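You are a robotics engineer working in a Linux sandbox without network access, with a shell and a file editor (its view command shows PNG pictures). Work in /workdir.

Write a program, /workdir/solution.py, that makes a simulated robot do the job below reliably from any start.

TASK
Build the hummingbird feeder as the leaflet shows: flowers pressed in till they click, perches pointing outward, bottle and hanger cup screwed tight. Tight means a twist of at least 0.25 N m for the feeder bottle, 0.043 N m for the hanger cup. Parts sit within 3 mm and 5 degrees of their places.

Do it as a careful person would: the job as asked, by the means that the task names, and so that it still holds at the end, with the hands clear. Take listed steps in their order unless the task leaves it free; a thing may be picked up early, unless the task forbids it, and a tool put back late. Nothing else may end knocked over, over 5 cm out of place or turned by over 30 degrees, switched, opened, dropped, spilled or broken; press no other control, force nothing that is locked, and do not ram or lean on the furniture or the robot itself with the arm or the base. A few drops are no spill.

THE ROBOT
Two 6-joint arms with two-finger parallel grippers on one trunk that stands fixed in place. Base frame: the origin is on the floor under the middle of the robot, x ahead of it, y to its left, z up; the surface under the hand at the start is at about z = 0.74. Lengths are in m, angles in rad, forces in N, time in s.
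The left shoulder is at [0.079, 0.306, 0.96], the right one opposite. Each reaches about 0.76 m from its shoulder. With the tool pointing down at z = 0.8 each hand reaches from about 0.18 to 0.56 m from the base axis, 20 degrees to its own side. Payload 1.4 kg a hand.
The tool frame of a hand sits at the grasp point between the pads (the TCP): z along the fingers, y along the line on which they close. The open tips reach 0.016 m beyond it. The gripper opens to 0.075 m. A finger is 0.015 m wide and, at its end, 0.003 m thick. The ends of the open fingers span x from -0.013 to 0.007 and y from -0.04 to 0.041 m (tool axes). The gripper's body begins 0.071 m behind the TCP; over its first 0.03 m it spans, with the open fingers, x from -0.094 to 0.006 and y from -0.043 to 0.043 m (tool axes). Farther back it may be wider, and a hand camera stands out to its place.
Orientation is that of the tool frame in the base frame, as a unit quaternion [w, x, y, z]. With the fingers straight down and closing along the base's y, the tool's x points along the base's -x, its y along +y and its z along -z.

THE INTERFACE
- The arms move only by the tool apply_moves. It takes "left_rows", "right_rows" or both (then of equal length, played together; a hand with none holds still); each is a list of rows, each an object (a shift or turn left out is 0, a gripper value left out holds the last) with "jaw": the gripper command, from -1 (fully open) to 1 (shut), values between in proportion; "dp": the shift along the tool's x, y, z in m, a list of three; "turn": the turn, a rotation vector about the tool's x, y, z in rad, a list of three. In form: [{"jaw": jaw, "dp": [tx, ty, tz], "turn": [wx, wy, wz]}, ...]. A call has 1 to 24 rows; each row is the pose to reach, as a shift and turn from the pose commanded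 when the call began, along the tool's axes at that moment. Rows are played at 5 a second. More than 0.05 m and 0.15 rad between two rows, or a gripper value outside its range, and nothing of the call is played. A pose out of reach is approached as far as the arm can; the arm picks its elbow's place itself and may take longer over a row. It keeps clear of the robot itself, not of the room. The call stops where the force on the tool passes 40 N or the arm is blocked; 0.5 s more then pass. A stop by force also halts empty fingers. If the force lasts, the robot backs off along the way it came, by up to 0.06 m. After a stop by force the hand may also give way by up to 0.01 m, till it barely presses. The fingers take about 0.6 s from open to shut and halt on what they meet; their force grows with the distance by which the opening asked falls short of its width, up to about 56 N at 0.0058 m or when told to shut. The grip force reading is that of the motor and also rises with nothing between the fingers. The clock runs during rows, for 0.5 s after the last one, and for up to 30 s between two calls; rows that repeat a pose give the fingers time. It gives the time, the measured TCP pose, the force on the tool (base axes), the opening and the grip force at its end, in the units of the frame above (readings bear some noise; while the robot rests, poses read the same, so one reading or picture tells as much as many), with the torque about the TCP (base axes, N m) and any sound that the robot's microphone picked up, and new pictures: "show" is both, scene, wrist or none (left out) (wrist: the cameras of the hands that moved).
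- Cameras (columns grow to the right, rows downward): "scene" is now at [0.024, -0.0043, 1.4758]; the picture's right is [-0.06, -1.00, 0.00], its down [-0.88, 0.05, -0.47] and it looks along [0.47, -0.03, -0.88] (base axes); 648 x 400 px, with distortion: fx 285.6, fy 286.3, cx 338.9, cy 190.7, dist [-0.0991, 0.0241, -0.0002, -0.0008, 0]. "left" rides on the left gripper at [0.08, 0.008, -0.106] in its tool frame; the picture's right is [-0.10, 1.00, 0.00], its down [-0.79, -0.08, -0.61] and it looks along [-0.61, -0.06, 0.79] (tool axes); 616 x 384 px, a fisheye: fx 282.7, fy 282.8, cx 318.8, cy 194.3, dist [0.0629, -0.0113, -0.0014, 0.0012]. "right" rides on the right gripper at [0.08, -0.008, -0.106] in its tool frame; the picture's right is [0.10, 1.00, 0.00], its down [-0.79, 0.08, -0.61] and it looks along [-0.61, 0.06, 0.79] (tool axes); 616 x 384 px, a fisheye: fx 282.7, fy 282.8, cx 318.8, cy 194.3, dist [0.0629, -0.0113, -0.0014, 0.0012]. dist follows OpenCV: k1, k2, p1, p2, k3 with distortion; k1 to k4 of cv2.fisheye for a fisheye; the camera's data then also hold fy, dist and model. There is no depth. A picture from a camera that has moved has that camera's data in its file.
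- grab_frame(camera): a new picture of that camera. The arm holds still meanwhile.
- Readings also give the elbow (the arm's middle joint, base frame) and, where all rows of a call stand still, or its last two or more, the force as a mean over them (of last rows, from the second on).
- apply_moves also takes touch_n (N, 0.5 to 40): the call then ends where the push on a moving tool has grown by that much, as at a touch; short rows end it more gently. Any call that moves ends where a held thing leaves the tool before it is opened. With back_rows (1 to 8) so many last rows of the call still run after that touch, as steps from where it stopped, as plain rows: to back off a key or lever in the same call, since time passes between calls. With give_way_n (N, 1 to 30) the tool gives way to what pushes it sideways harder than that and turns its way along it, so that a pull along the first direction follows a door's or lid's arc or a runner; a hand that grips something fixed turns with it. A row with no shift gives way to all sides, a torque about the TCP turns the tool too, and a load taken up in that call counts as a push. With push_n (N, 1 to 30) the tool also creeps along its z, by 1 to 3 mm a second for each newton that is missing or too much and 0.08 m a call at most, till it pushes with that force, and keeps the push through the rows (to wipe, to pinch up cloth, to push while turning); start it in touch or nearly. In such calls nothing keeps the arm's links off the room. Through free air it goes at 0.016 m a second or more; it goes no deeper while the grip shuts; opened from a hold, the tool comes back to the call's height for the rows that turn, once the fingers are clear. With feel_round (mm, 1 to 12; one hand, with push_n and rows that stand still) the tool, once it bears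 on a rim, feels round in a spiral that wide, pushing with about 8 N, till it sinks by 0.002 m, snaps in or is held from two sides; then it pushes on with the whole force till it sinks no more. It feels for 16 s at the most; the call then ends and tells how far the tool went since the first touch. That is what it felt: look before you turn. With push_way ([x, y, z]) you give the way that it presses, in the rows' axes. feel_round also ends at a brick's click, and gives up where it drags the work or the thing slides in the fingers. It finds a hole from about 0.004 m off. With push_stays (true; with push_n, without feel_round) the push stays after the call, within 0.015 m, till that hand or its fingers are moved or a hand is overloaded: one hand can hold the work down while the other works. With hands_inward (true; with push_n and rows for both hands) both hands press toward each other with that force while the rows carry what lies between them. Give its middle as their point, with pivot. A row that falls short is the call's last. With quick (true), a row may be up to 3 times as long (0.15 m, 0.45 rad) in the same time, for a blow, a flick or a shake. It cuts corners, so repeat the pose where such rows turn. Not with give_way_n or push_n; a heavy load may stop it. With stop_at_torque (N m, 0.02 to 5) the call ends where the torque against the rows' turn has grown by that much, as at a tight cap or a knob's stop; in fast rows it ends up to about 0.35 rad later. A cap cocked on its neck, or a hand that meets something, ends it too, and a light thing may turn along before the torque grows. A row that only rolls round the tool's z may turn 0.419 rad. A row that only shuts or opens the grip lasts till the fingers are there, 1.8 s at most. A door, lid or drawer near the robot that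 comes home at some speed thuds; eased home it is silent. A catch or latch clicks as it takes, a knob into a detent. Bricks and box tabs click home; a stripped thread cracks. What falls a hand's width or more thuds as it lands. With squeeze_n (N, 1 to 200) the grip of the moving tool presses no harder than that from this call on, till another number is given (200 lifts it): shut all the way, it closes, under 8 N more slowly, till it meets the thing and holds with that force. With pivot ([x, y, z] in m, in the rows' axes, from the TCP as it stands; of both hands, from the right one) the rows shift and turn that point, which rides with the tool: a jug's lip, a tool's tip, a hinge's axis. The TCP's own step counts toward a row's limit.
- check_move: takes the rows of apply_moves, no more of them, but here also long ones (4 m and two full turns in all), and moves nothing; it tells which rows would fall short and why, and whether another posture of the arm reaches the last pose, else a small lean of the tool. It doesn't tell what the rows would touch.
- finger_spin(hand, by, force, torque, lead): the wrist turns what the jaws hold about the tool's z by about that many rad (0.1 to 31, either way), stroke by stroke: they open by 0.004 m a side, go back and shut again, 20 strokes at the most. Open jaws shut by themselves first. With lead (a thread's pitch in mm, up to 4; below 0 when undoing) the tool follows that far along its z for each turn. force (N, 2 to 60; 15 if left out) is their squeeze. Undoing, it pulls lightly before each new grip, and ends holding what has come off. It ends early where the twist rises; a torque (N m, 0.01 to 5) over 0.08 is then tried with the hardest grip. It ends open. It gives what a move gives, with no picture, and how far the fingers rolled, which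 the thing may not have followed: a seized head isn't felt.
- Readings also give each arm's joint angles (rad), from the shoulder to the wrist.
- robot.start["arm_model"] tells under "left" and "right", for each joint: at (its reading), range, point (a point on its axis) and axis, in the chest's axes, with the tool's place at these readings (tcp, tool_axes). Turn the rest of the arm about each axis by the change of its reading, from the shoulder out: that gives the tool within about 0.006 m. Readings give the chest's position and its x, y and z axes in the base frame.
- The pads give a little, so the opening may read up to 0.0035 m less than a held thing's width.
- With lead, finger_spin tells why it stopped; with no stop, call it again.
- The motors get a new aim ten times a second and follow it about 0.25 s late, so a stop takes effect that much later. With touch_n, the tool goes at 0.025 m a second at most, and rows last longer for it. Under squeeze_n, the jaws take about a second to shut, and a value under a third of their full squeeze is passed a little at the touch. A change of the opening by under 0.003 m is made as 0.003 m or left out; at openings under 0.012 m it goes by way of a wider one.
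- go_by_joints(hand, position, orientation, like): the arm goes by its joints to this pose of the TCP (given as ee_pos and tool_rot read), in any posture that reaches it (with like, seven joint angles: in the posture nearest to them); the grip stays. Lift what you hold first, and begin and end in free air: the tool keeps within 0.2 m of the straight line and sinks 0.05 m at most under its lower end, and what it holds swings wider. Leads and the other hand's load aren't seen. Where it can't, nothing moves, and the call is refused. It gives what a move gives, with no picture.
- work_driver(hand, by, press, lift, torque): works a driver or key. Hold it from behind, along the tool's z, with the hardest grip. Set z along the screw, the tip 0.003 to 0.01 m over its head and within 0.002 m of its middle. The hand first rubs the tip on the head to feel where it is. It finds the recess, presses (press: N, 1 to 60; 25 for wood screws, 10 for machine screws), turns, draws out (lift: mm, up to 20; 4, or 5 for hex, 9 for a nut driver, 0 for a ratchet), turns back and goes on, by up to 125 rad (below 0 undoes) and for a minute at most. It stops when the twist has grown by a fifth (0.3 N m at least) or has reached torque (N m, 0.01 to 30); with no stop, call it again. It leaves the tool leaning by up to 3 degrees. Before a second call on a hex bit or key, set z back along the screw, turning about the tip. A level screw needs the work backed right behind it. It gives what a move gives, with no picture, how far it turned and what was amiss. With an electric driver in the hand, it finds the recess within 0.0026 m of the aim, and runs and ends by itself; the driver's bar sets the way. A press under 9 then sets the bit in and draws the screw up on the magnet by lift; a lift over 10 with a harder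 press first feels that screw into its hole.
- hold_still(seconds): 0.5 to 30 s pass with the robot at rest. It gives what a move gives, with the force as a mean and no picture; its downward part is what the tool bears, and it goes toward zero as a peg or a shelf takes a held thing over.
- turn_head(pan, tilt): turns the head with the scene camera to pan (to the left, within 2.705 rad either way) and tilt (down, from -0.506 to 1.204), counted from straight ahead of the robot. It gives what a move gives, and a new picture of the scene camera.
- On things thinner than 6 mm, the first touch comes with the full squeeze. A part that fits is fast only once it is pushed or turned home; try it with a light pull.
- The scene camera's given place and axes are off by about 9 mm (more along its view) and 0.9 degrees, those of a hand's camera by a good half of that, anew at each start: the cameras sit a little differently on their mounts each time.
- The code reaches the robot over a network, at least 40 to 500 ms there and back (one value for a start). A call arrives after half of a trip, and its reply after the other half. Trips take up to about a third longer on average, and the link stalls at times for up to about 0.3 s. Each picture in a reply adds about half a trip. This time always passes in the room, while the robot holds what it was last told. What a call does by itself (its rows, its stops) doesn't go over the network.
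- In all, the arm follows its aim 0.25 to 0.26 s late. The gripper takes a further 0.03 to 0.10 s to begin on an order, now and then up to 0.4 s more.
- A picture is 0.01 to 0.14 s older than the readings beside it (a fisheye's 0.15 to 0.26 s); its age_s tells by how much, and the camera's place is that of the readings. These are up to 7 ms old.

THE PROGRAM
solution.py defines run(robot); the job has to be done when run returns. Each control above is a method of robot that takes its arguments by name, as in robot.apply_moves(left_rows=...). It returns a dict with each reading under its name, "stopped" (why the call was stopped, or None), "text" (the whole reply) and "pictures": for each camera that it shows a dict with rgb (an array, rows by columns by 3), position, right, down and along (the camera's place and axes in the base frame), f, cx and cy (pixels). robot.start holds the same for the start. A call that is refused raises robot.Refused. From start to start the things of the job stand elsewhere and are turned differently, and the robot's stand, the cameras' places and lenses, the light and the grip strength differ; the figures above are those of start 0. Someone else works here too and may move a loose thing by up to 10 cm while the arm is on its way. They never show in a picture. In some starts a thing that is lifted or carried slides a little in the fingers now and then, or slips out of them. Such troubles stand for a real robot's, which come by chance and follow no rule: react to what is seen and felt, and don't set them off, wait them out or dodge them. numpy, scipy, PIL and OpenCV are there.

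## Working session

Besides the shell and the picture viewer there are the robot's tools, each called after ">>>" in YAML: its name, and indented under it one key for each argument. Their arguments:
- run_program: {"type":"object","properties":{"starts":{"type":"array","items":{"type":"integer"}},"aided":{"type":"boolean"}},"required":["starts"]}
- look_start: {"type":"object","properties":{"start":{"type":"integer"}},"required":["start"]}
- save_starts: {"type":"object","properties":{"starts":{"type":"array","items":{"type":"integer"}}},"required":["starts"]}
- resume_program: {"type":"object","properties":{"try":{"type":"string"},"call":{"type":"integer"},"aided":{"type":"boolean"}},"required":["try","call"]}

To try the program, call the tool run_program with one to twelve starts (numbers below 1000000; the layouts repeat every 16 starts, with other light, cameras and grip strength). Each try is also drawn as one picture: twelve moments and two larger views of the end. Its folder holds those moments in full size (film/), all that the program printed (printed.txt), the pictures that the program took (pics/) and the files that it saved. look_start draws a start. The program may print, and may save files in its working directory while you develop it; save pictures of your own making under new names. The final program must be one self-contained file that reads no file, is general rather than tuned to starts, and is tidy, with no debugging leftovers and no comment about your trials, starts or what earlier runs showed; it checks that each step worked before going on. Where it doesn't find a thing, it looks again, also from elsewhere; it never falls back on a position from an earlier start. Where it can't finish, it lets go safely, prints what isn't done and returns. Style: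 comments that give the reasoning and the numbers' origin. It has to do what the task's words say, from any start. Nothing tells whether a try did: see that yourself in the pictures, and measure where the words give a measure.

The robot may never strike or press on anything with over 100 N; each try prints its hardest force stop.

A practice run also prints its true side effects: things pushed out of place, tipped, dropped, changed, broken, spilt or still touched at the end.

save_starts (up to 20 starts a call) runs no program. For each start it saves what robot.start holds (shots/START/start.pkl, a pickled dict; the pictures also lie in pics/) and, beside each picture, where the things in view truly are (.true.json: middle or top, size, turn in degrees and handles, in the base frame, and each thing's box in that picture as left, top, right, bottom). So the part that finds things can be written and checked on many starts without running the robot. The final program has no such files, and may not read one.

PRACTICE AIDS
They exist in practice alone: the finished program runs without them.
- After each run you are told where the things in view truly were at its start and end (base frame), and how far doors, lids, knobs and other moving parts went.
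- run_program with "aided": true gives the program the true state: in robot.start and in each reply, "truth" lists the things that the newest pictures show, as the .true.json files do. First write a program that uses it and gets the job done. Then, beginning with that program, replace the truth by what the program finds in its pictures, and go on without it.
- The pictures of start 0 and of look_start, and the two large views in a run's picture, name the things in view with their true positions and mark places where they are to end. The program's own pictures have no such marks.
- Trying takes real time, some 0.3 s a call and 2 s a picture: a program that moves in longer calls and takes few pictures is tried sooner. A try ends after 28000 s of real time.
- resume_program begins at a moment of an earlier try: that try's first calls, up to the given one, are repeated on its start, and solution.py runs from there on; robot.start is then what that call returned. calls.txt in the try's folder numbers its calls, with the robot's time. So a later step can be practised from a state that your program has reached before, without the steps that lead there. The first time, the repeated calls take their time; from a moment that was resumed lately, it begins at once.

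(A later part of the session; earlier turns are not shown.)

```bash
cd /workdir/dev; cat src/70_motion.py src/75_finder.py
```

```text
# ---------------------------------------------------------------- paths

# The robot's own deck and the arms' feet on it, triangulated from the cameras: front, half width, bottom, top.
DECK, FEET = (0.159, 0.43, 0.795, 0.861), (0.13, 0.4, 0.86, 0.93)
SHY = 0.01  # by check_move, the robot keeps its arms about this far from them
ROOM = 0.02  # clearance sought on free paths: the arm runs up to 0.01 m off its aim
WALL_YS = np.arange(-0.7, 0.6, 0.02)


def from_deck(points):
    x, y, z = np.moveaxis(points, -1, 0)
    return np.min([np.linalg.norm(np.maximum([x - front, abs(y) - half, np.maximum(bottom - z, z - top)], 0), axis=0)
                   for front, half, bottom, top in (DECK, FEET)], 0)


def from_refusal(arm, postures, opening):
    """How far the arm, by its readings, stays from where the robot stops it before the deck."""
    centres, radii = arm_spheres(arm.origin @ link_frames(arm.sign, postures), opening)
    return (from_deck(centres) - radii).min(-1) - SHY


class Motion(Scene):
    """Clearances, routes, and places to look from."""

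    def __init__(self, robot):
        super().__init__(robot)
        self.wall, self.edge = np.full(len(WALL_YS), 9.0), 0.0  # x of the leaflets' feet and the table's near edge
        self.wary = 0.045  # the arms' bulk keeps this much farther from the leaflets; less once they are calibrated

    def clearance(self, centres, radii, without=(), limit=ROOM, table=True):
        """The least gap from each set of spheres (..., n, 3) to the room and the things that nobody holds."""
        x, y, z = np.moveaxis(centres, -1, 0)
        lean = np.minimum(0.25 * (z - TABLE), 0.055) - self.wary * ramp(radii, 0.003, 0.01)
        wall = np.hypot(np.maximum(np.interp(y, WALL_YS, self.wall) + lean - x, 0), np.maximum(z - TABLE - 0.27, 0))
        # Brushing the table does no harm, so it counts as 2 mm farther away.
        gap = np.minimum(np.minimum(z - TABLE + 2 * MM if table else 1, np.minimum(wall, from_deck(centres))) - radii, limit)
        radii = np.broadcast_to(radii, gap.shape)
        for thing in self.things:
            if thing.known and thing not in without and all(thing is not arm.held for arm in self.arms):
                near = np.linalg.norm(centres - thing.middle(), axis=-1) < thing.shape.radius + radii + limit
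                for some in (near & (radii < 0.008), near & (radii >= 0.008)):
                    if some.any():
                        reach = limit + radii[some].max()
                        distance = thing.shape.distance(apply(inverse(thing.pose()), centres[some]), reach)
                        gap[some] = np.minimum(gap[some], distance - radii[some])
        return gap.min(-1)

    def spheres(self, arm, postures, without=()):
        """Spheres round the arm and what it holds."""
        frames = arm.joints.frames(postures)
        centres, radii = arm_spheres(frames, arm.width)
        if arm.held and arm.held not in without:
            points = apply(arm.held.value, arm.held.shape.skin(8 * MM)[0])
            centres = np.concatenate([centres, apply(frames[..., 5, :, :], points)], -2)
            radii = np.r_[radii, np.full(len(points), 2 * MM)]
        return centres, radii

    def room(self, arm, postures, elbow_room=0.0):
        """The arm's clearance in these postures; the other arm counts as nearer by elbow_room."""
        centres, radii = self.spheres(arm, postures)
        other_centres, other_radii = self.spheres(self.other(arm), self.other(arm).q)
        apart = np.array([gaps(some, radii, other_centres, other_radii).min() for some in centres])
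        return np.min([self.clearance(centres, radii), apart - elbow_room, from_refusal(arm, postures, arm.width)], 0)

    def free(self, arm, corners, ends):
        """Whether a path keeps its distance.  Near the ends, given as (place, clearance), it only has to gain on theirs."""
        postures = np.vstack([np.linspace(a, b, int(abs(b - a).max() / 0.045) + 2) for a, b in zip(corners, corners[1:])])
        places = arm.read_pose(postures)[:, :3, 3]
        needed = np.minimum(*(gap - 2 * MM + 0.15 * np.linalg.norm(places - place, axis=1) for place, gap in ends))
        needed = np.minimum(needed, 0.9 * ROOM)
        return all((self.room(arm, postures[k::3]) >= needed[k::3]).all() for k in range(min(3, len(postures))))

    def plain_ways(self, arm, goal, ends):
        """Free ways that go straight, or first and last up or along the fingers."""
        poses = arm.joints.frames(np.array([arm.q, goal]))[:, 5]
        lifts = shift([0, -0.03, -0.07, -0.03], 0, [0.04, 0.08, 0.1, 0.17])
        raised = [[[]] + [[q] for q in arm.solve(np.vstack([lifts @ pose, pose @ shift(z=[-0.045])])) if leeway(q) > 0] for pose in poses]
        # Far from its ends a path stays high if it can, as something may have been moved under it.
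        low = (poses[:, 2, 3] < TABLE + 0.085) & (np.linalg.norm(poses[0, :2, 3] - poses[1, :2, 3]) > 0.08)
        ways = sorted(((a, b) for a in raised[0] for b in raised[1]), key=lambda way: (np.array([len(way[0]), len(way[1])]) != low).sum())
        return (a + b + [goal] for a, b in ways if self.free(arm, [arm.q] + a + b + [goal], ends))

    def winding_ways(self, arm, goal, ends):
        """Free ways through tight places: from each end grows a tree of random steps, mostly upward, till they see each other."""
        trees = [[arm.q]], [[goal]]
        for k in range(240):
            tree, other = trees[k % 2], trees[1 - k % 2]
            path = tree[self.chance.integers(len(tree), size=2).max()]  # young branches are preferred
            pose = arm.joints.frames(path[-1])[5]
            step = self.chance.normal(spread(0.04 * Z, 0), spread(0.04, 0.3)) * self.chance.choice([0.3, 1])
            q = arm.solve((shift(*step[:3]) @ pose @ from_twist(step * spread(0, 1)))[None])[0]
            if leeway(q) > 0 and self.free(arm, [path[-1], q], ends):
                tree.append(path + [q])
                rest = other[self.chance.integers(len(other), size=2).max()]
                if self.free(arm, [q, rest[-1]], ends):
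                    way = tree[-1] + rest[::-1]
                    yield self.shortened(arm, way[::-1] if k % 2 else way, ends)

    def shortened(self, arm, way, ends):
        """A way without its start and its needless corners."""
        if len(way) == 1:
            return []
        k = next((k for k in range(len(way) - 1, 1, -1) if self.free(arm, [way[0], way[k]], ends)), 1)
        return [way[k]] + self.shortened(arm, way[k:], ends)

    def route(self, arm, goal, then=()):
        """Corners of a free path to a posture, or None.  then: postures that the robot also has to allow from there."""
        if leeway(goal) < -0.02 or not np.isfinite(then).all():
            return None
        both = np.array([arm.q, goal])
        ends = list(zip(arm.read_pose(both)[:, :3, 3], self.room(arm, both)))
        for ways in (self.plain_ways, self.winding_ways):
            for way in islice(ways(arm, goal, ends), 2):
                if arm.allowed(way + list(then)):
                    return way
        return None

    def go(self, arm, goal, then=()):
        corners = self.route(arm, goal, then)
        if corners is None:
            raise Blocked(f"the {arm.side} arm finds no free way")
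        arm.travel(corners)

    def park(self, *arms):
        """To the side, out of the other arm's way and the head camera's sight."""
        for arm in arms:
            goal = arm.solve((shift(0.24, -0.47 * arm.sign, 0.96) @ turn(Z, -0.5 * arm.sign) @ DOWN)[None])[0]
            if abs(goal - arm.q).max() > 0.1:
                self.go(arm, goal)

    def make_room(self, arm, point):
        if np.linalg.norm(self.other(arm).pose()[:2, 3] - point[:2]) < 0.4:
            self.park(self.other(arm))

    def look(self, arm, *where, **how):
        self.post(arm, *where, **how)
        return arm.view()

    def post(self, arm, point, unlike=(), distance=0.16, height=0.03, without=()):
        """Take the arm's camera near a point, from a direction unlike the given ones.

        height: the hand stays that far above the table, for things not yet known.
        """
        turns = combos(turn(Z, circle(12)), turn(Y, np.array([10, -15, -35]) * DEG), turn(X, np.array([-25, 0, 25]) * DEG), DOWN)
        # Above the picture's middle, so that the fingers stay short of the point and do not hide it.
        aims = [np.array([0, -np.sin(up), np.cos(up)]) * distance * k for up in (0.15, 0.32, 0.48) for k in (1, 1.15, 1.35, 1.6)]
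        poses = shift(*point) @ combos(turns, shift(*-apply(arm.camera.value, np.array(aims)).T))
        postures = arm.solve(poses)
        eyes = (poses @ arm.camera.value)[:, :3, 3]
        ways = unit(point - eyes)
        cost = (np.linalg.norm(point - eyes, axis=1) / 0.04 + 0.6 * np.linalg.norm(postures - arm.q, axis=1)
                + 4 * ramp(ways[:, 2], -0.5, -0.2) + sum(4 * ramp(ways @ way, 0.5, 1.0) for way in unlike))
        good = np.flatnonzero((leeway(postures) > 0.1) & (poses[:, 2, 3] > TABLE + height + 0.02))
        other = self.spheres(self.other(arm), self.other(arm).q, without)

        def suits(k):
            sight = point - ways[k] * np.arange(0.03, 0.13, 0.008)[:, None]
            return (min(gaps(sight, 0.0, *other).min(), self.clearance(sight, 0.0, without)) > 6 * MM
                    and self.room(arm, postures[k][None], 0.025)[0] > 0.8 * ROOM)

        for k in islice(filter(suits, good[np.argsort(cost[good])]), 0, 40, 8):  # neighbours in rank would fail alike
            corners = self.route(arm, postures[k])
            if corners:
                return arm.travel(corners)
        raise Blocked(f"the {arm.side} arm finds no place to look from")


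# ---------------------------------------------------------------- finding the things

CELL = 3 * MM  # of maps of the table: about one pixel of the head camera


def peaks(values, xs, ys, z, width, least):
    """The places of a map's local maxima, highest first."""
    i, j = np.nonzero((values == ndimage.maximum_filter(values, width)) & (values > least))
    return np.c_[xs[i], ys[j], np.full(len(i), z)][np.argsort(-values[i, j])]


class Finder(Motion):
    """Calibration, and the search for things: coarsely from the head, then closely from the hands."""

    def overview(self):
        self.park(*self.arms)
        picture = self.robot.grab_frame(camera="scene")["pictures"]["scene"]
        return View(picture, self.head, colour_cast(picture["rgb"]))

    def overviews(self):
        """Ever more views of the table, for as long as something is missing."""
        yield self.overview()
        for y in (-0.1, -0.3, -0.5, 0.1, 0.3):
            for x in (self.edge + 0.06, self.edge + 0.22):
                point = np.array([x, y, TABLE])
                with suppress(Failed):
                    yield self.look(self.nearer(point), point, distance=0.27, height=0.09)

    def nearer(self, point):
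        """The arm on that side; the other one makes room."""
        arm = self.left if point[1] > 0 else self.right
        self.make_room(arm, point)
        return arm

    def map_table(self, view):
        """Where the leaflets stand (they are far less red than wood), and where the table begins."""
        xs = np.arange(0.14, 0.95, 0.004)
        a = chroma(view.from_above(xs, WALL_YS, TABLE))[0] - view.cast[0]
        paper = np.cumsum((a < 0.1) & (a > -0.2) & (xs[:, None] > 0.4), 0)
        span = 20
        step = paper[2 * span:] - 2 * paper[span:-span] + paper[:-2 * span]
        step[np.cumsum(np.cumsum(step > 0.6 * span, 0) > 0, 0) > span] = 0  # the nearest step counts
        feet = np.where(step.max(0) > 0.6 * span, xs[span:-span][step.argmax(0)], 9.0)
        self.wall = ndimage.minimum_filter1d(ndimage.median_filter(feet, 3), 3)
        # The floor can have the table's colour, so the edge is counted from the leaflets, which stand 0.335 m behind it.
        self.edge = min(np.median(self.wall[abs(WALL_YS) < 0.35]), 0.75) - 0.335

    def calibrate(self):
        """Both hands look at the basin from many sides, which shows the errors of their joints and cameras."""
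        for view in self.overviews():
            if view.camera is self.head:
                self.map_table(view)
                overview = view
            self.basin.stand(shift(0.45), 0.2)
            if self.observe(view, self.basin, ANYWHERE):
                break
        else:
            raise Failed("the basin is nowhere to be seen")
        for arm in self.arms:
            ways, found, fingers = [], 0, 0
            self.park(self.other(arm))
            while (found < 5 or fingers < 3) and len(ways) < 11:
                arm.jaw = 0.02 if len(ways) % 3 == 1 and fingers < 3 else FULL_OPENING
                view = self.look(arm, self.basin.middle(), ways, 0.2, 0.09 if found < 2 else 0.07)
                ways.append(unit(self.basin.middle() - view.pose[:3, 3]))
                if fingers < 3:
                    fingers += self.see_fingers(arm, view)
                found += self.observe(view, self.basin)
            if found < 3 or not fingers:
                raise Failed(f"the {arm.side} camera does not make out the basin and its own fingers")
        overview.pose = self.head.pose()
        self.map_table(overview)
        self.wary = 0.008

    def uncovered(self, view, xs, ys, plane, things):
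        """The cells of a map of the table that lie before the leaflets and that none of these things hides."""
        points = [apply(thing.pose(), thing.shape.skin(3 * MM)[0]) for thing in things if thing.known]
        covered = cv2.dilate(stamp(view.onto_plane(np.vstack(points), plane), xs, ys), np.ones((3, 3), np.uint8))
        return (1 - covered) * (xs[:, None] < np.interp(ys, WALL_YS, self.wall) - 0.008)

    def patches(self, view, kind):
        """Places where a view shows a kind's colour that no known thing explains, strongest first."""
        xs, ys = np.arange(self.edge - 0.05, 0.8, CELL), np.arange(-0.68, 0.5, CELL)
        plane, blur = TABLE + min(kind.shape.radius / 2, 0.02), min(kind.shape.radius / 2, 0.025) / CELL
        free = cv2.erode(self.uncovered(view, xs, ys, plane, self.parts), np.ones((3, 3), np.uint8))
        like = ndimage.gaussian_filter(likeness(kind.colour, view.from_above(xs, ys, plane), view.cast) * free, blur)
        return peaks(like, xs, ys, plane, int(3 * blur), 0.07)

    def outlines(self, view, kind):
        """Places where a view shows a board's outline, best first.  Its colour alone is too like the table's."""
        xs, ys, plane = np.arange(self.edge - 0.1, self.edge + 0.4, CELL), np.arange(-0.68, 0.5, CELL), TABLE + 0.008
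        slopes = np.array(np.gradient(ndimage.gaussian_filter(likeness(BOARD, view.from_above(xs, ys, plane), view.cast), 1.2)))
        slopes = slopes * self.uncovered(view, xs, ys, plane, self.things) / np.maximum(np.hypot(*slopes), 0.12)
        steps, best = np.arange(-45, 46) * CELL, 0
        grid = np.stack(np.broadcast_arrays(steps[:, None], steps, 0), -1)
        for pose in turn(Z, circle(45, np.pi)):
            rim = np.gradient(ramp((abs(grid @ pose[:3, :2]) - kind.shape.vertices.max(0)[:2]).max(-1), CELL, -CELL))
            match = sum(cv2.filter2D(slope, -1, kernel, borderType=cv2.BORDER_CONSTANT) for slope, kernel in zip(slopes, rim))
            best = np.maximum(best, match / np.hypot(*rim).sum())
        return peaks(best * (xs[:, None] > self.edge + 0.06), xs, ys, plane, 25, 0.45)  # the table's edge is no board

    def inspect(self, place, things):
        """Close views of a place, and which of the things they show."""
        arm, kind = self.nearer(place), things[0].kind
        views, ways = [], []
        for _ in range(3):
            views.append(self.look(arm, place, ways, 0.27 if kind.colour == BOARD else 0.17, 0.07))
            ways.append(unit(place - views[-1].pose[:3, 3]))
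            self.recheck(views[-1], place)
            if len(views) == 1 and kind.colour != BOARD:
                near = [spot for spot in self.patches(views[0], kind) if np.linalg.norm(spot - place) < 0.05]
                if not near:
                    return
                place = min(near, key=lambda spot: np.linalg.norm(spot - place))
            if len(views) > 1 and self.identify(views[-2:], place, things):
                return

    def recheck(self, view, place):
        """Known things next to a place steady the camera's pose."""
        for part in self.parts:
            if part.known and part.parent is None and np.linalg.norm(part.middle() - place) < 0.1 + part.shape.radius:
                self.observe(view, part, 0)

    def forget_moved(self, view):
        """Loose parts whose colour is gone from their place in the head camera's view count as unknown."""
        if not self.observe(view, self.basin) and not self.observe(view, self.basin, ANYWHERE):
            self.basin.stand(self.basin.pose(), 0.03)
        for thing in self.parts[1:]:
            if thing.known and thing.parent is None:
                points = apply(inverse(view.pose) @ thing.pose(), thing.shape.skin(3 * MM)[0])
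                in_sight = view.onto_plane(apply(view.pose, points), DECK[3])[:, 0].min() > DECK[0]
                if in_sight and likeness(thing.kind.colour, view.sample(view.project(points)[None]), view.cast).mean() < 0.12:
                    thing.known = False

    def follow_up(self, view, things, find, tries):
        """Inspect the likeliest places in a view for as long as one of these like-coloured things is missing."""
        tried = []
        while len(tried) < tries and not all(thing.known for thing in things):
            missing = [thing for thing in things if not thing.known]
            ranked = [(rank, place) for kind in dict.fromkeys(thing.kind for thing in missing) for rank, place in enumerate(find(view, kind))
                      if all(np.linalg.norm(place - old) > 0.6 * kind.shape.radius for old in tried)]
            if not ranked:
                return
            tried.append(min(ranked, key=lambda entry: entry[0])[1])
            with suppress(Failed):
                self.inspect(tried[-1], missing)

    def search(self):
        """Check the head camera's view for changes, and find the things whose place is not known."""
        for view in self.overviews():
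            if view.camera is self.head:
                self.forget_moved(view)
            for colour in (RED, COPPER, YELLOW, GREEN):
                self.follow_up(view, [part for part in self.parts if part.kind.colour == colour], self.patches, 6)
            if view.camera is self.head:
                self.follow_up(view, self.boards, self.outlines, 5)
            if all(part.known for part in self.parts):
                return
```

```bash
cd /workdir/dev; cat src/80_plans.py src/85_handling.py
```

```text
# ---------------------------------------------------------------- choosing grips

BACK = 0.035  # the fingers come to a grip, and leave it, straight along themselves from this far
LIFT = 0.03
LEAST = 1.2 * MM  # the tightest clearance that is planned for fingers
# In a tight spot grips are varied: less deep, nearer to an edge of the pads, leaning between their 15 degree steps.
TWEAKS = combos(shift(z=[0, -2 * MM]), shift([0, -4 * MM, 4 * MM]), turn(Y, np.array([0, 5, -5]) * DEG))
# What is tried in turn, with the clearance asked; at the last a finger may brush a neighbour.
TIERS = ((TWEAKS[:1], 3 * MM), (TWEAKS, LEAST), (TWEAKS, -2.5 * MM))
HANDOVER = 2.5  # its cost, against those of tight or awkward grips
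# The giver's hand poses that are tried for a hand-over: in front of the robot, a little above the table.
MEETINGS = combos(shift([0.33, 0.41]), shift(y=[-0.1, 0, 0.1]), shift(z=TABLE + np.array([0.09, 0.15])), all_turns(70, 10))


Pick = namedtuple("Pick", "cost thing arm index grip width opening")


def awkwardness(postures, clearance, least=LEAST):
    """A cost for tight spots and for postures near the arm's limits; infinite where it does not go at all."""
    free = leeway(postures).min(-1)
    return np.where((free > 0.06) & (clearance > least), 2 * ramp(free, 0.35, 0.06) + np.maximum(6 - clearance / MM, 0) ** 2 / 8, np.inf)


def along(poses, distances):
    return poses[..., None, :, :] @ shift(z=-np.asarray(distances))


def lift_off(thing):
    """Up, and near the robot also forward, because its deck overhangs the table."""
    return shift(0.025 * ramp(thing.middle()[0] - DECK[0], 0.09, 0.04), 0, LIFT)


class Planner(Finder):
    """Which hand takes a part, and how, so that it can be mounted; by way of the other hand if need be."""

    def hand_clearance(self, arm, postures, openings, without):
        """The least clearance over each row of postures (n, m, 6), with each row's opening."""
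        least = np.full(len(postures), -1.0)
        for opening in np.unique(openings):
            rows = np.flatnonzero((openings == opening) & (leeway(postures).min(-1) > 0.06))
            for some in np.array_split(rows, len(rows) // 100 + 1):
                centres, radii = arm_spheres(arm.joints.frames(postures[some]), opening)
                least[some] = np.minimum(self.clearance(centres, radii, without, 6 * MM), from_refusal(arm, postures[some], opening)).min(-1)
        return least

    def picks(self, arm, thing, tweaks, least):
        """All ways to take a thing where it lies: the best variant of each grip, wide open or barely."""
        grips = thing.kind.grips
        poses = thing.pose() @ grips.poses
        # Fingers that point upward, or close steeply, would be in the table.
        index = np.flatnonzero((poses[:, 2, 2] < 0.1) & (abs(poses[:, 2, 1]) * (grips.widths / 2 + 4 * MM) < poses[:, 2, 3] - TABLE))
        index = index[leeway(arm.solve(poses[index])) > -0.1]
        varied, widths = combos(grips.poses[index], tweaks), np.repeat(grips.widths[index], len(tweaks))
        poses = thing.pose() @ varied
        postures = arm.solve(np.concatenate([along(poses, [0, 0.012, BACK]), (lift_off(thing) @ poses)[:, None]], 1))
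        openings = np.minimum(widths + [[16 * MM], [9 * MM]], FULL_OPENING)
        costs = np.array([awkwardness(postures, self.hand_clearance(arm, postures, some, [thing]), least) for some in openings])
        for row, k in zip(*np.nonzero(np.isfinite(costs))):
            gap = grips.gap(thing.shape, along(varied[k], [0, 0.01, 0.02]), openings[row, k]).min()
            costs[row, k] += 0.6 * row + ramp(gap, 4 * MM, 0) + 1.5 * (1 + poses[k, 2, 2]) if gap > 0 else np.inf
        costs = costs.reshape(2, len(index), len(tweaks)) + 0.15 * np.linalg.norm(to_twist(tweaks) / spread(MM, 0.05), axis=1)
        if thing.kind.screwed:
            costs[:, grips.mounts[index], 1:] = np.inf
        extra, out = grips.costs + thing.trouble(arm), []
        for n in np.flatnonzero(np.isfinite(costs).any((0, 2))):
            row, tweak = np.unravel_index(costs[:, n].argmin(), (2, len(tweaks)))
            k = n * len(tweaks) + tweak
            out.append(Pick(costs[row, n, tweak] + extra[index[n]], thing, arm, index[n], varied[k], widths[k], openings[row, k]))
        return out

    def all_picks(self, things):
        """The picks of the first tier that has any that have not failed yet, cheapest first."""
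        for tier in TIERS:
            picks = sorted((pick for thing in things for arm in self.arms for pick in self.picks(arm, thing, *tier)), key=lambda pick: pick.cost)
            if any(pick.thing.trouble(pick.arm)[pick.index] < 4 for pick in picks):
                break
        return picks

    def puts(self, arm, thing, grips, widths, seats):
        """For each grip: what it costs to mount the thing with it, and the best of the seats (basin's frame)."""
        poses = (self.basin.pose() @ seats)[None] @ grips[:, None]
        flat = poses.reshape(-1, 4, 4)
        postures = arm.solve(np.concatenate([along(flat, [0, 0.015, BACK]), (shift(z=LIFT) @ flat)[:, None]], 1))
        openings = np.repeat(widths, len(seats)) + 7 * MM
        costs = awkwardness(postures, self.hand_clearance(arm, postures, openings, [thing])) + 5 * (1 + flat[:, 2, 2])
        # A camera that is nearly level with the part sees neither the seat nor, behind the collar, the part.
        steepness = unit((flat @ arm.camera.value)[:, :3, 3] - flat[:, :3, 3])[:, 2]
        costs += np.where(steepness > 0.25, 8 * ramp(steepness, 0.5, 0.1), np.inf)
        costs = costs.reshape(len(grips), len(seats))
        if thing.kind.screwed:  # the seats run counterclockwise; the hand needs room to turn the other way
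            blocked = np.isinf(costs)
            costs += 0.5 * blocked.sum(1, keepdims=True) + 2 * sum(np.roll(blocked, k, 1).astype(int) for k in (1, 2, 3))
        return costs.min(1), seats[costs.argmin(1)]

    def meetings(self, giver):
        postures = giver.solve(MEETINGS)
        good = leeway(postures) > 0.2
        centres, radii = arm_spheres(giver.joints.frames(postures[good]), 0.04)
        good[good] = np.minimum(self.clearance(centres, radii), from_refusal(giver, postures[good], 0.04)) > 0.9 * ROOM
        return MEETINGS[good], postures[good]

    def meeting(self, giver, thing, grip, other_grip, choices):
        """The cost of a hand-over between two grips, and the giver's posture for it."""
        taker, (poses, postures) = self.other(giver), choices
        parts = poses @ inverse(grip)
        takes = taker.solve(along(parts @ other_grip, [0, BACK]))
        backs = giver.solve(poses @ shift(z=-BACK))
        # Low, and not over the basin, in case the part should drop.
        costs = (awkwardness(np.concatenate([takes, postures[:, None], backs[:, None]], 1), ROOM) + (parts[:, 2, 3] - TABLE) / 0.12
                 + ramp(np.linalg.norm(parts[:, :2, 3] - self.basin.pose()[:2, 3], axis=1), 0.14, 0.08)
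                 + 2 * ramp(parts[:, 0, 3] - self.edge, 0.08, 0))
        for k in np.argsort(costs)[:12]:
            if np.isinf(costs[k]):
                break
            centres, radii = arm_spheres(taker.joints.frames(takes[k]), FULL_OPENING)
            own_centres, own_radii = arm_spheres(giver.joints.frames(postures[k]), 0.04)
            links = len(LINK_SPHERES)
            apart = min(gaps(centres[:, -links:], radii[-links:], own_centres, own_radii).min(),
                        gaps(centres, radii, own_centres[-links:], own_radii[-links:]).min())
            points = apply(parts[k], thing.shape.skin(8 * MM)[0])
            if min(apart, self.clearance(centres, radii, [thing]).min(), self.clearance(points, 0.005, [thing]),
                   from_refusal(taker, takes[k], FULL_OPENING).min()) > 0.9 * ROOM:
                return costs[k], postures[k]
        return np.inf, None

    @staticmethod
    def share(grip, width, other_grips, other_widths):
        """The gap between two hands on one part, as the second comes open and the first leaves open."""
        out = []
        for other, other_width in zip(inverse(grip) @ other_grips, other_widths):
            least = -1.0
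            if other[2, 2] < 0.55:  # nearer to parallel than this, the grippers' bodies always meet
                least = 1.0
                for first, second, pose in ((width, other_width + 11 * MM, other), (other_width, width + 8 * MM, inverse(other))):
                    still, moving = hand_spheres(first), hand_spheres(second)
                    if least > 0:
                        least = min(least, gaps(apply(along(pose, [0, 0.01, 0.022]), moving[:, :3]), moving[:, 3], still[:, :3], still[:, 3]).min())
            out.append(least)
        return np.array(out)

    def onward(self, giver, thing, grip, width, goals, depth):
        """The cheapest way on from a grip by hand-overs: its cost, the taker's grip and the giver's posture.

        goals: for each arm, what it costs to mount the thing with each grip.
        """
        taker, grips = self.other(giver), thing.kind.grips
        costs = goals[taker].copy() if depth == 1 else grips.costs.copy()
        usable = np.flatnonzero(np.isfinite(costs))
        between = self.share(grip, width, grips.poses[usable], grips.widths[usable])
        costs[usable] += np.where(between > 0, 3 * ramp(between, 7 * MM, 1.5 * MM) + 4 * ramp(between, 3 * MM, 0), np.inf)
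        best = np.inf, None, None
        for k in np.argsort(costs)[:8 if depth == 1 else 25]:
            if costs[k] + HANDOVER * depth >= best[0]:
                break
            cost, posture = self.meeting(giver, thing, grip, grips.poses[k], self.choices[giver])
            if depth > 1 and np.isfinite(cost):
                cost += self.onward(taker, thing, grips.poses[k], grips.widths[k], goals, depth - 1)[0]
            best = min(best, (costs[k] + cost + HANDOVER, k, posture), key=lambda way: way[0])
        return best

    def goals(self, thing, seats):
        """What it costs each arm to mount a thing with each of its grips."""
        grips, costs = thing.kind.grips, {}
        self.choices = {arm: self.meetings(arm) for arm in self.arms}
        for arm in self.arms:
            costs[arm] = np.full(len(grips.poses), np.inf)
            costs[arm][grips.mounts] = self.puts(arm, thing, grips.poses[grips.mounts], grips.widths[grips.mounts], seats)[0]
        self.mounter = min(self.arms, key=lambda arm: costs[arm].min())
        return costs

    def plan(self, things, goals):
        """The pick that leads to mounting one of the things most easily.

        Failing that, any pick: the part is then laid down again, nearer to the hand that can mount it.
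        """
        floor, picks = min(costs.min() for costs in goals.values()), self.all_picks(things)
        if np.isinf(floor) or not picks:
            return None
        least, best = min(((pick.cost + goals[pick.arm][pick.index], pick) for pick in picks), key=lambda way: way[0])
        for depth, count in ((1, 60), (2, 6)):
            fitting = [pick for pick in picks if np.isfinite(goals[self.other(pick.arm) if depth == 1 else pick.arm]).any()]
            for pick in fitting[:count] if depth == 1 or np.isinf(least) else ():
                if pick.cost + HANDOVER * depth + floor + 1 < least:
                    cost = pick.cost + self.onward(pick.arm, pick.thing, pick.grip, pick.width, goals, depth)[0]
                    least, best = min((least, best), (cost, pick), key=lambda way: way[0])
        return best
# ---------------------------------------------------------------- taking, handing over, inserting

FOR_GRIP = spread((1.2 * MM, 0.8 * MM, 1.2 * MM), 0.04)  # allowed misses, along and about the tool's axes
FOR_FIT = spread((0.6 * MM, 0.6 * MM, 1.5 * MM), (0.02, 0.02, 0.012))  # and a part's, over its hole
COAXING = 4  # N: enough for a chamfer to take hold, too little to tilt a part in the fingers


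class Hole:
    """Where a hole's mouth truly is, from where it is seen, as weighted guesses.

    One camera is least sure of the depth along its line of sight.  So the height at which a part
    meets the rim also tells to which side the hole lies.
    """
    CATCH = 1.5 * MM  # the chamfers draw a part in from this far

    def __init__(self, chance, sight):
        self.places = chance.standard_t(5, (600, 3)) * [1.1 * MM, 1.1 * MM, 0.7 * MM] + chance.normal(0, 2 * MM, (600, 1)) * sight
        self.odds, self.guess = np.ones(len(self.places)), np.zeros(2)

    def missed(self, touch):
        flat = self.places[:, :2]
        self.odds *= 0.15 + ramp(np.linalg.norm(flat - touch[:2], axis=1), 0.6 * self.CATCH, 1.4 * self.CATCH)
        self.odds *= 0.3 + np.exp(-((self.places[:, 2] - touch[2]) / (1.7 * MM)) ** 2)
        self.guess = flat[((np.linalg.norm(flat[:, None] - flat, axis=2) < self.CATCH) @ self.odds).argmax()]


class Handling(Planner):
    def sight(self, arm, thing):
        """A new view of a thing.  If it does not show from here, the arm looks from elsewhere and comes back."""
        posture, ways = arm.q, []
        while not self.observe(arm.view(), thing):
            ways.append(unit(thing.middle() - arm.camera.pose()[:3, 3]))
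            if len(ways) == 3:
                raise Failed(f"the {arm.side} camera does not find the {thing.kind.name}")
            self.post(arm, thing.middle(), ways, without=[thing])
        if ways:
            self.go(arm, posture)

    def reach_for(self, arm, thing, grip, opening):
        """Bring the open fingers round a thing, looking at it on the way."""
        planned = thing.pose() @ grip
        arm.set_jaw(opening)
        before, there = arm.solve(along(planned, [BACK, -0.003]))
        self.go(arm, before, [there])
        self.sight(arm, thing)
        for back in (0.018, 0):
            target = thing.pose() @ grip
            leave = 1 if thing.parent is None and thing.kind is not BOTTLE else 2  # loose parts lie in tight spots
            if np.linalg.norm(target[:3, 3] - planned[:3, 3]) > leave * 6 * MM or angle_between(target, planned) > leave * 0.12:
                raise Changed(f"the {thing.kind.name} is not where it was")
            arm.glide(target @ shift(z=-back))
            arm.settle(np.eye(4), target @ shift(z=-back), FOR_GRIP, 2 if back else 5)
            if back:
                self.observe(arm.view(), thing)
        if np.linalg.norm(arm.pose()[:3, 3] - target[:3, 3]) > 4 * MM:
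            raise Failed(f"the {arm.side} hand does not get to the {thing.kind.name}")

    def move_clear(self, arm, ways):
        """The first that the arm can do of these moves (back along the fingers, upward)."""
        for back, up in ways:
            pose = shift(z=up) @ arm.pose() @ shift(z=-back)
            if leeway(arm.line_to(pose, 4)).min() > 0:
                return arm.glide(pose, 0.005)

    def back_off(self, arm):
        self.move_clear(arm, ((BACK, 0), (BACK / 2, LIFT / 2), (0, LIFT), (BACK / 3, 0)))

    def close_on(self, arm, thing, width):
        arm.relax()
        arm.set_jaw(0, squeeze_n=thing.kind.squeeze)
        arm.span = width
        if not arm.gripping() or arm.width > 1.1 * width + 2.5 * MM:  # over its corners a part is up to a tenth wider
            raise Failed(f"the {arm.side} fingers have not closed on the {thing.kind.name}")

    def hold(self, arm, thing, grip):
        thing.put(arm.hand, thing.pose(), spread((1 * MM, 2 * MM, 1 * MM), 0.08), SLACK_HELD)
        arm.held, arm.grip = thing, grip

    def open_up(self, arm):
        """Open a little; first the springs are unwound, or the hand would jump."""
        arm.relax()
        arm.set_jaw(max(arm.span, arm.width) + 8 * MM)
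        arm.held = None

    def grasp(self, pick):
        """Close a hand on a thing.  A pick that fails is remembered, so that others are tried first."""
        try:
            self.make_room(pick.arm, pick.thing.middle())
            self.reach_for(pick.arm, pick.thing, pick.grip, pick.opening)
            self.close_on(pick.arm, pick.thing, pick.width)
        except Failed as mishap:
            if not isinstance(mishap, Changed):
                pick.thing.failed.append(pick)
            raise

    def take(self, pick):
        self.grasp(pick)
        self.hold(pick.arm, pick.thing, pick.index)
        pick.arm.glide(lift_off(pick.thing) @ pick.arm.pose(), 0.005)
        self.observe(pick.arm.view(), pick.thing)

    def hand_over(self, giver, k, posture):
        thing, taker = giver.held, self.other(giver)
        grips = thing.kind.grips
        self.park(taker)
        self.go(giver, posture)
        self.observe(giver.view(), thing)
        giver.hand.loosen(spread(2.5 * MM, 0.015))  # the two arms were only calibrated against each other near the table
        self.reach_for(taker, thing, grips.poses[k], grips.widths[k] + 11 * MM)
        self.close_on(taker, thing, grips.widths[k])
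        self.hold(taker, thing, k)
        self.open_up(giver)
        self.back_off(giver)
        self.observe(taker.view(), thing)

    def bring(self, thing, seats):
        """Hand a held part over until a hand can mount it; gives that arm and the seat."""
        goals = self.goals(thing, seats)
        for _ in range(4):
            arm = self.left if self.left.held is thing else self.right
            grip, cost, seat = inverse(thing.value), np.inf, None
            if thing.kind.grips.mounts[arm.grip]:
                (cost,), (seat,) = self.puts(arm, thing, grip[None], np.array([arm.span]), seats)
                goals[arm][arm.grip] = cost  # as it truly sits in the fingers; or it would be handed to and fro
            for depth in (1, 2):
                other_cost, k, posture = self.onward(arm, thing, grip, arm.span, goals, depth)
                if np.isfinite(min(cost, other_cost)):
                    break
            else:
                break
            if cost < other_cost + 1:
                return arm, seat
            self.hand_over(arm, k, posture)
        raise Failed(f"no hand can mount the {thing.kind.name} as it is held")

    def lay_down(self, arm):
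        """Put the held part on a free spot of the table, as low-lying as the grip allows."""
        thing = arm.held
        spots = combos(shift(self.edge + np.array([0.08, 0.14, 0.2])), shift(y=np.arange(-0.42, 0.43, 0.06)))
        spots = spots[self.clearance(spots[:, None, :3, 3] + [0, 0, TABLE + 0.02], thing.shape.radius, table=False) > 0.9 * ROOM]
        turns = combos(turn(Z, circle(8)), turn(Y, np.array([0, -30, 30, -60]) * DEG), turn(X, np.array([0, -30, 30]) * DEG), DOWN, thing.value)
        points = apply(turns, thing.shape.skin(8 * MM)[0])
        middles, heights = points.mean(1), points[..., 2].min(1)
        parts = combos(spots, shift(-middles[:, 0], -middles[:, 1], TABLE + 2 * MM - heights) @ turns)
        hands = parts @ inverse(thing.value)
        postures = arm.solve(np.concatenate([along(hands, [0, BACK]), (shift(z=LIFT) @ hands)[:, None]], 1))
        costs = (awkwardness(postures, ROOM) + np.tile(middles[:, 2] - heights, len(spots)) / 0.004 + hands[:, 2, 2]
                 + np.linalg.norm(hands[:, :3, 3] - [0.36, -0.2 * self.mounter.sign, TABLE], axis=1) / 0.1
                 + self.chance.uniform(0, 0.5, len(hands)))
        self.park(self.other(arm))
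        clear = (k for k in np.argsort(costs)[:min(600, np.isfinite(costs).sum())]
                 if self.hand_clearance(arm, postures[k][None], np.array([arm.span + 8 * MM]), [thing])[0] > 3 * MM)
        for k in islice(clear, 12):
            corners = self.route(arm, postures[k, 2])
            if corners:
                arm.travel(corners)
                arm.glide(hands[k], 0.005)
                self.open_up(arm)
                thing.lose()  # it may tumble
                return self.back_off(arm)
        raise Failed(f"there is no room to lay the {thing.kind.name} down")

    def watch(self, arms, thing):
        """Views of a part and the basin from these arms; gives those of the two that were seen.

        Only the first arm, which is near, is trusted to find the part afresh.
        """
        views = [(arm.view(), MOVED if arm is arms[0] else 0) for arm in arms]
        return {one for view, reach in views for one, far in ((self.basin, MOVED), (thing, reach)) if self.observe(view, one, far)}

    def spot(self, arm, point, ways):
        """Post the other arm's camera across these lines of sight, where it can, and add its own to them.

        Gives the arms that see.
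        """
        other = self.other(arm)
        try:
            self.post(other, point, ways, 0.2, without=self.family(self.basin))
        except Blocked:
            return [arm]
        ways.append(unit(point - other.camera.pose()[:3, 3]))
        return [arm, other]

    def over(self, thing, seat):
        """Where a part is, in the frame of a seat on the basin."""
        return (inverse(self.basin.pose() @ seat) @ thing.pose())[:3, 3]

    def plunge(self, arm, step, seat):
        """Down through the mouth; where the part stops, a light push lets its chamfer centre it."""
        thing = arm.held
        for height in np.arange(step.mouth - 0.007, step.inside - 0.008, -0.006):
            arm.glide(self.basin.pose() @ seat @ shift(z=height) @ inverse(thing.value), 0.003)
            if self.over(thing, seat)[2] > max(height + 0.002, step.inside):
                arm.press(thing.middle(), -COAXING * Z)
            if not step.inside < self.over(thing, seat)[2] < height + 0.002:
                return

    def insert(self, arm, step, seat):
        """Get the held part into the mouth of its seat on the basin, trying round the place that the pictures show."""
        thing, planned = arm.held, self.basin.pose()
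        mouth = planned @ seat @ shift(z=step.mouth)

        def look(watchers):
            seen = self.watch(watchers, thing)
            if not arm.gripping():
                raise Failed(f"the {thing.kind.name} has slipped out of the fingers")
            if np.linalg.norm(self.basin.pose()[:3, 3] - planned[:3, 3]) > 0.02 or angle_between(self.basin.pose(), planned) > 0.25:
                raise Changed("the basin is not where it was")
            return seen

        self.make_room(arm, self.basin.middle())
        above, pressed = arm.solve(mouth @ shift(z=[0.018, -0.015 - step.mouth]) @ inverse(thing.value))
        self.go(arm, above, [pressed])
        watchers, ways = [arm], [unit(mouth[:3, 3] - arm.camera.pose()[:3, 3])]
        seen = look(watchers)
        # The bottle and the cup hide their ends from their own hand's camera, and the cover may hide the basin.
        for count in range(3):
            if self.basin not in seen or (thing.kind.screwed and count < 2):
                watchers = self.spot(arm, mouth[:3, 3] + 0.01 * Z, ways)
                seen |= look(watchers)
        if self.basin not in seen:
            raise Failed("neither camera finds the basin")
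        hole = Hole(self.chance, ways[0] @ mouth[:3, :3] * (len(watchers) == 1))
        for attempt in range(14):
            if attempt % 5 == 4:
                watchers = self.spot(arm, mouth[:3, 3] + 0.01 * Z, ways)
            aimed = seat @ shift(*hole.guess)
            arm.glide(self.basin.pose() @ aimed @ shift(z=step.mouth + 0.005) @ inverse(thing.value), 0.005)
            look(watchers)
            arm.settle(thing.value, self.basin.pose() @ aimed @ shift(z=step.mouth + 0.003), FOR_FIT, 3)
            self.plunge(arm, step, aimed)
            look(watchers)
            place, down = self.over(thing, seat), arm.pose()
            if "snap" in arm.heard or (place[2] < step.inside and np.hypot(*place[:2]) < 5 * MM):
                return
            if place[2] > step.mouth + 0.009:
                raise Failed(f"something is in the way of the {thing.kind.name}")
            hole.missed(place - step.mouth * Z)
            arm.glide(shift(z=step.mouth + 0.007 - place[2]) @ down, 0.005)
            if thing.kind.screwed and arm.load() > thing.kind.weight + 0.6 * BASIN.weight:  # the thread had caught after all
                return arm.glide(down, 0.003)
        raise Failed(f"the {thing.kind.name} does not go into its seat")
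```

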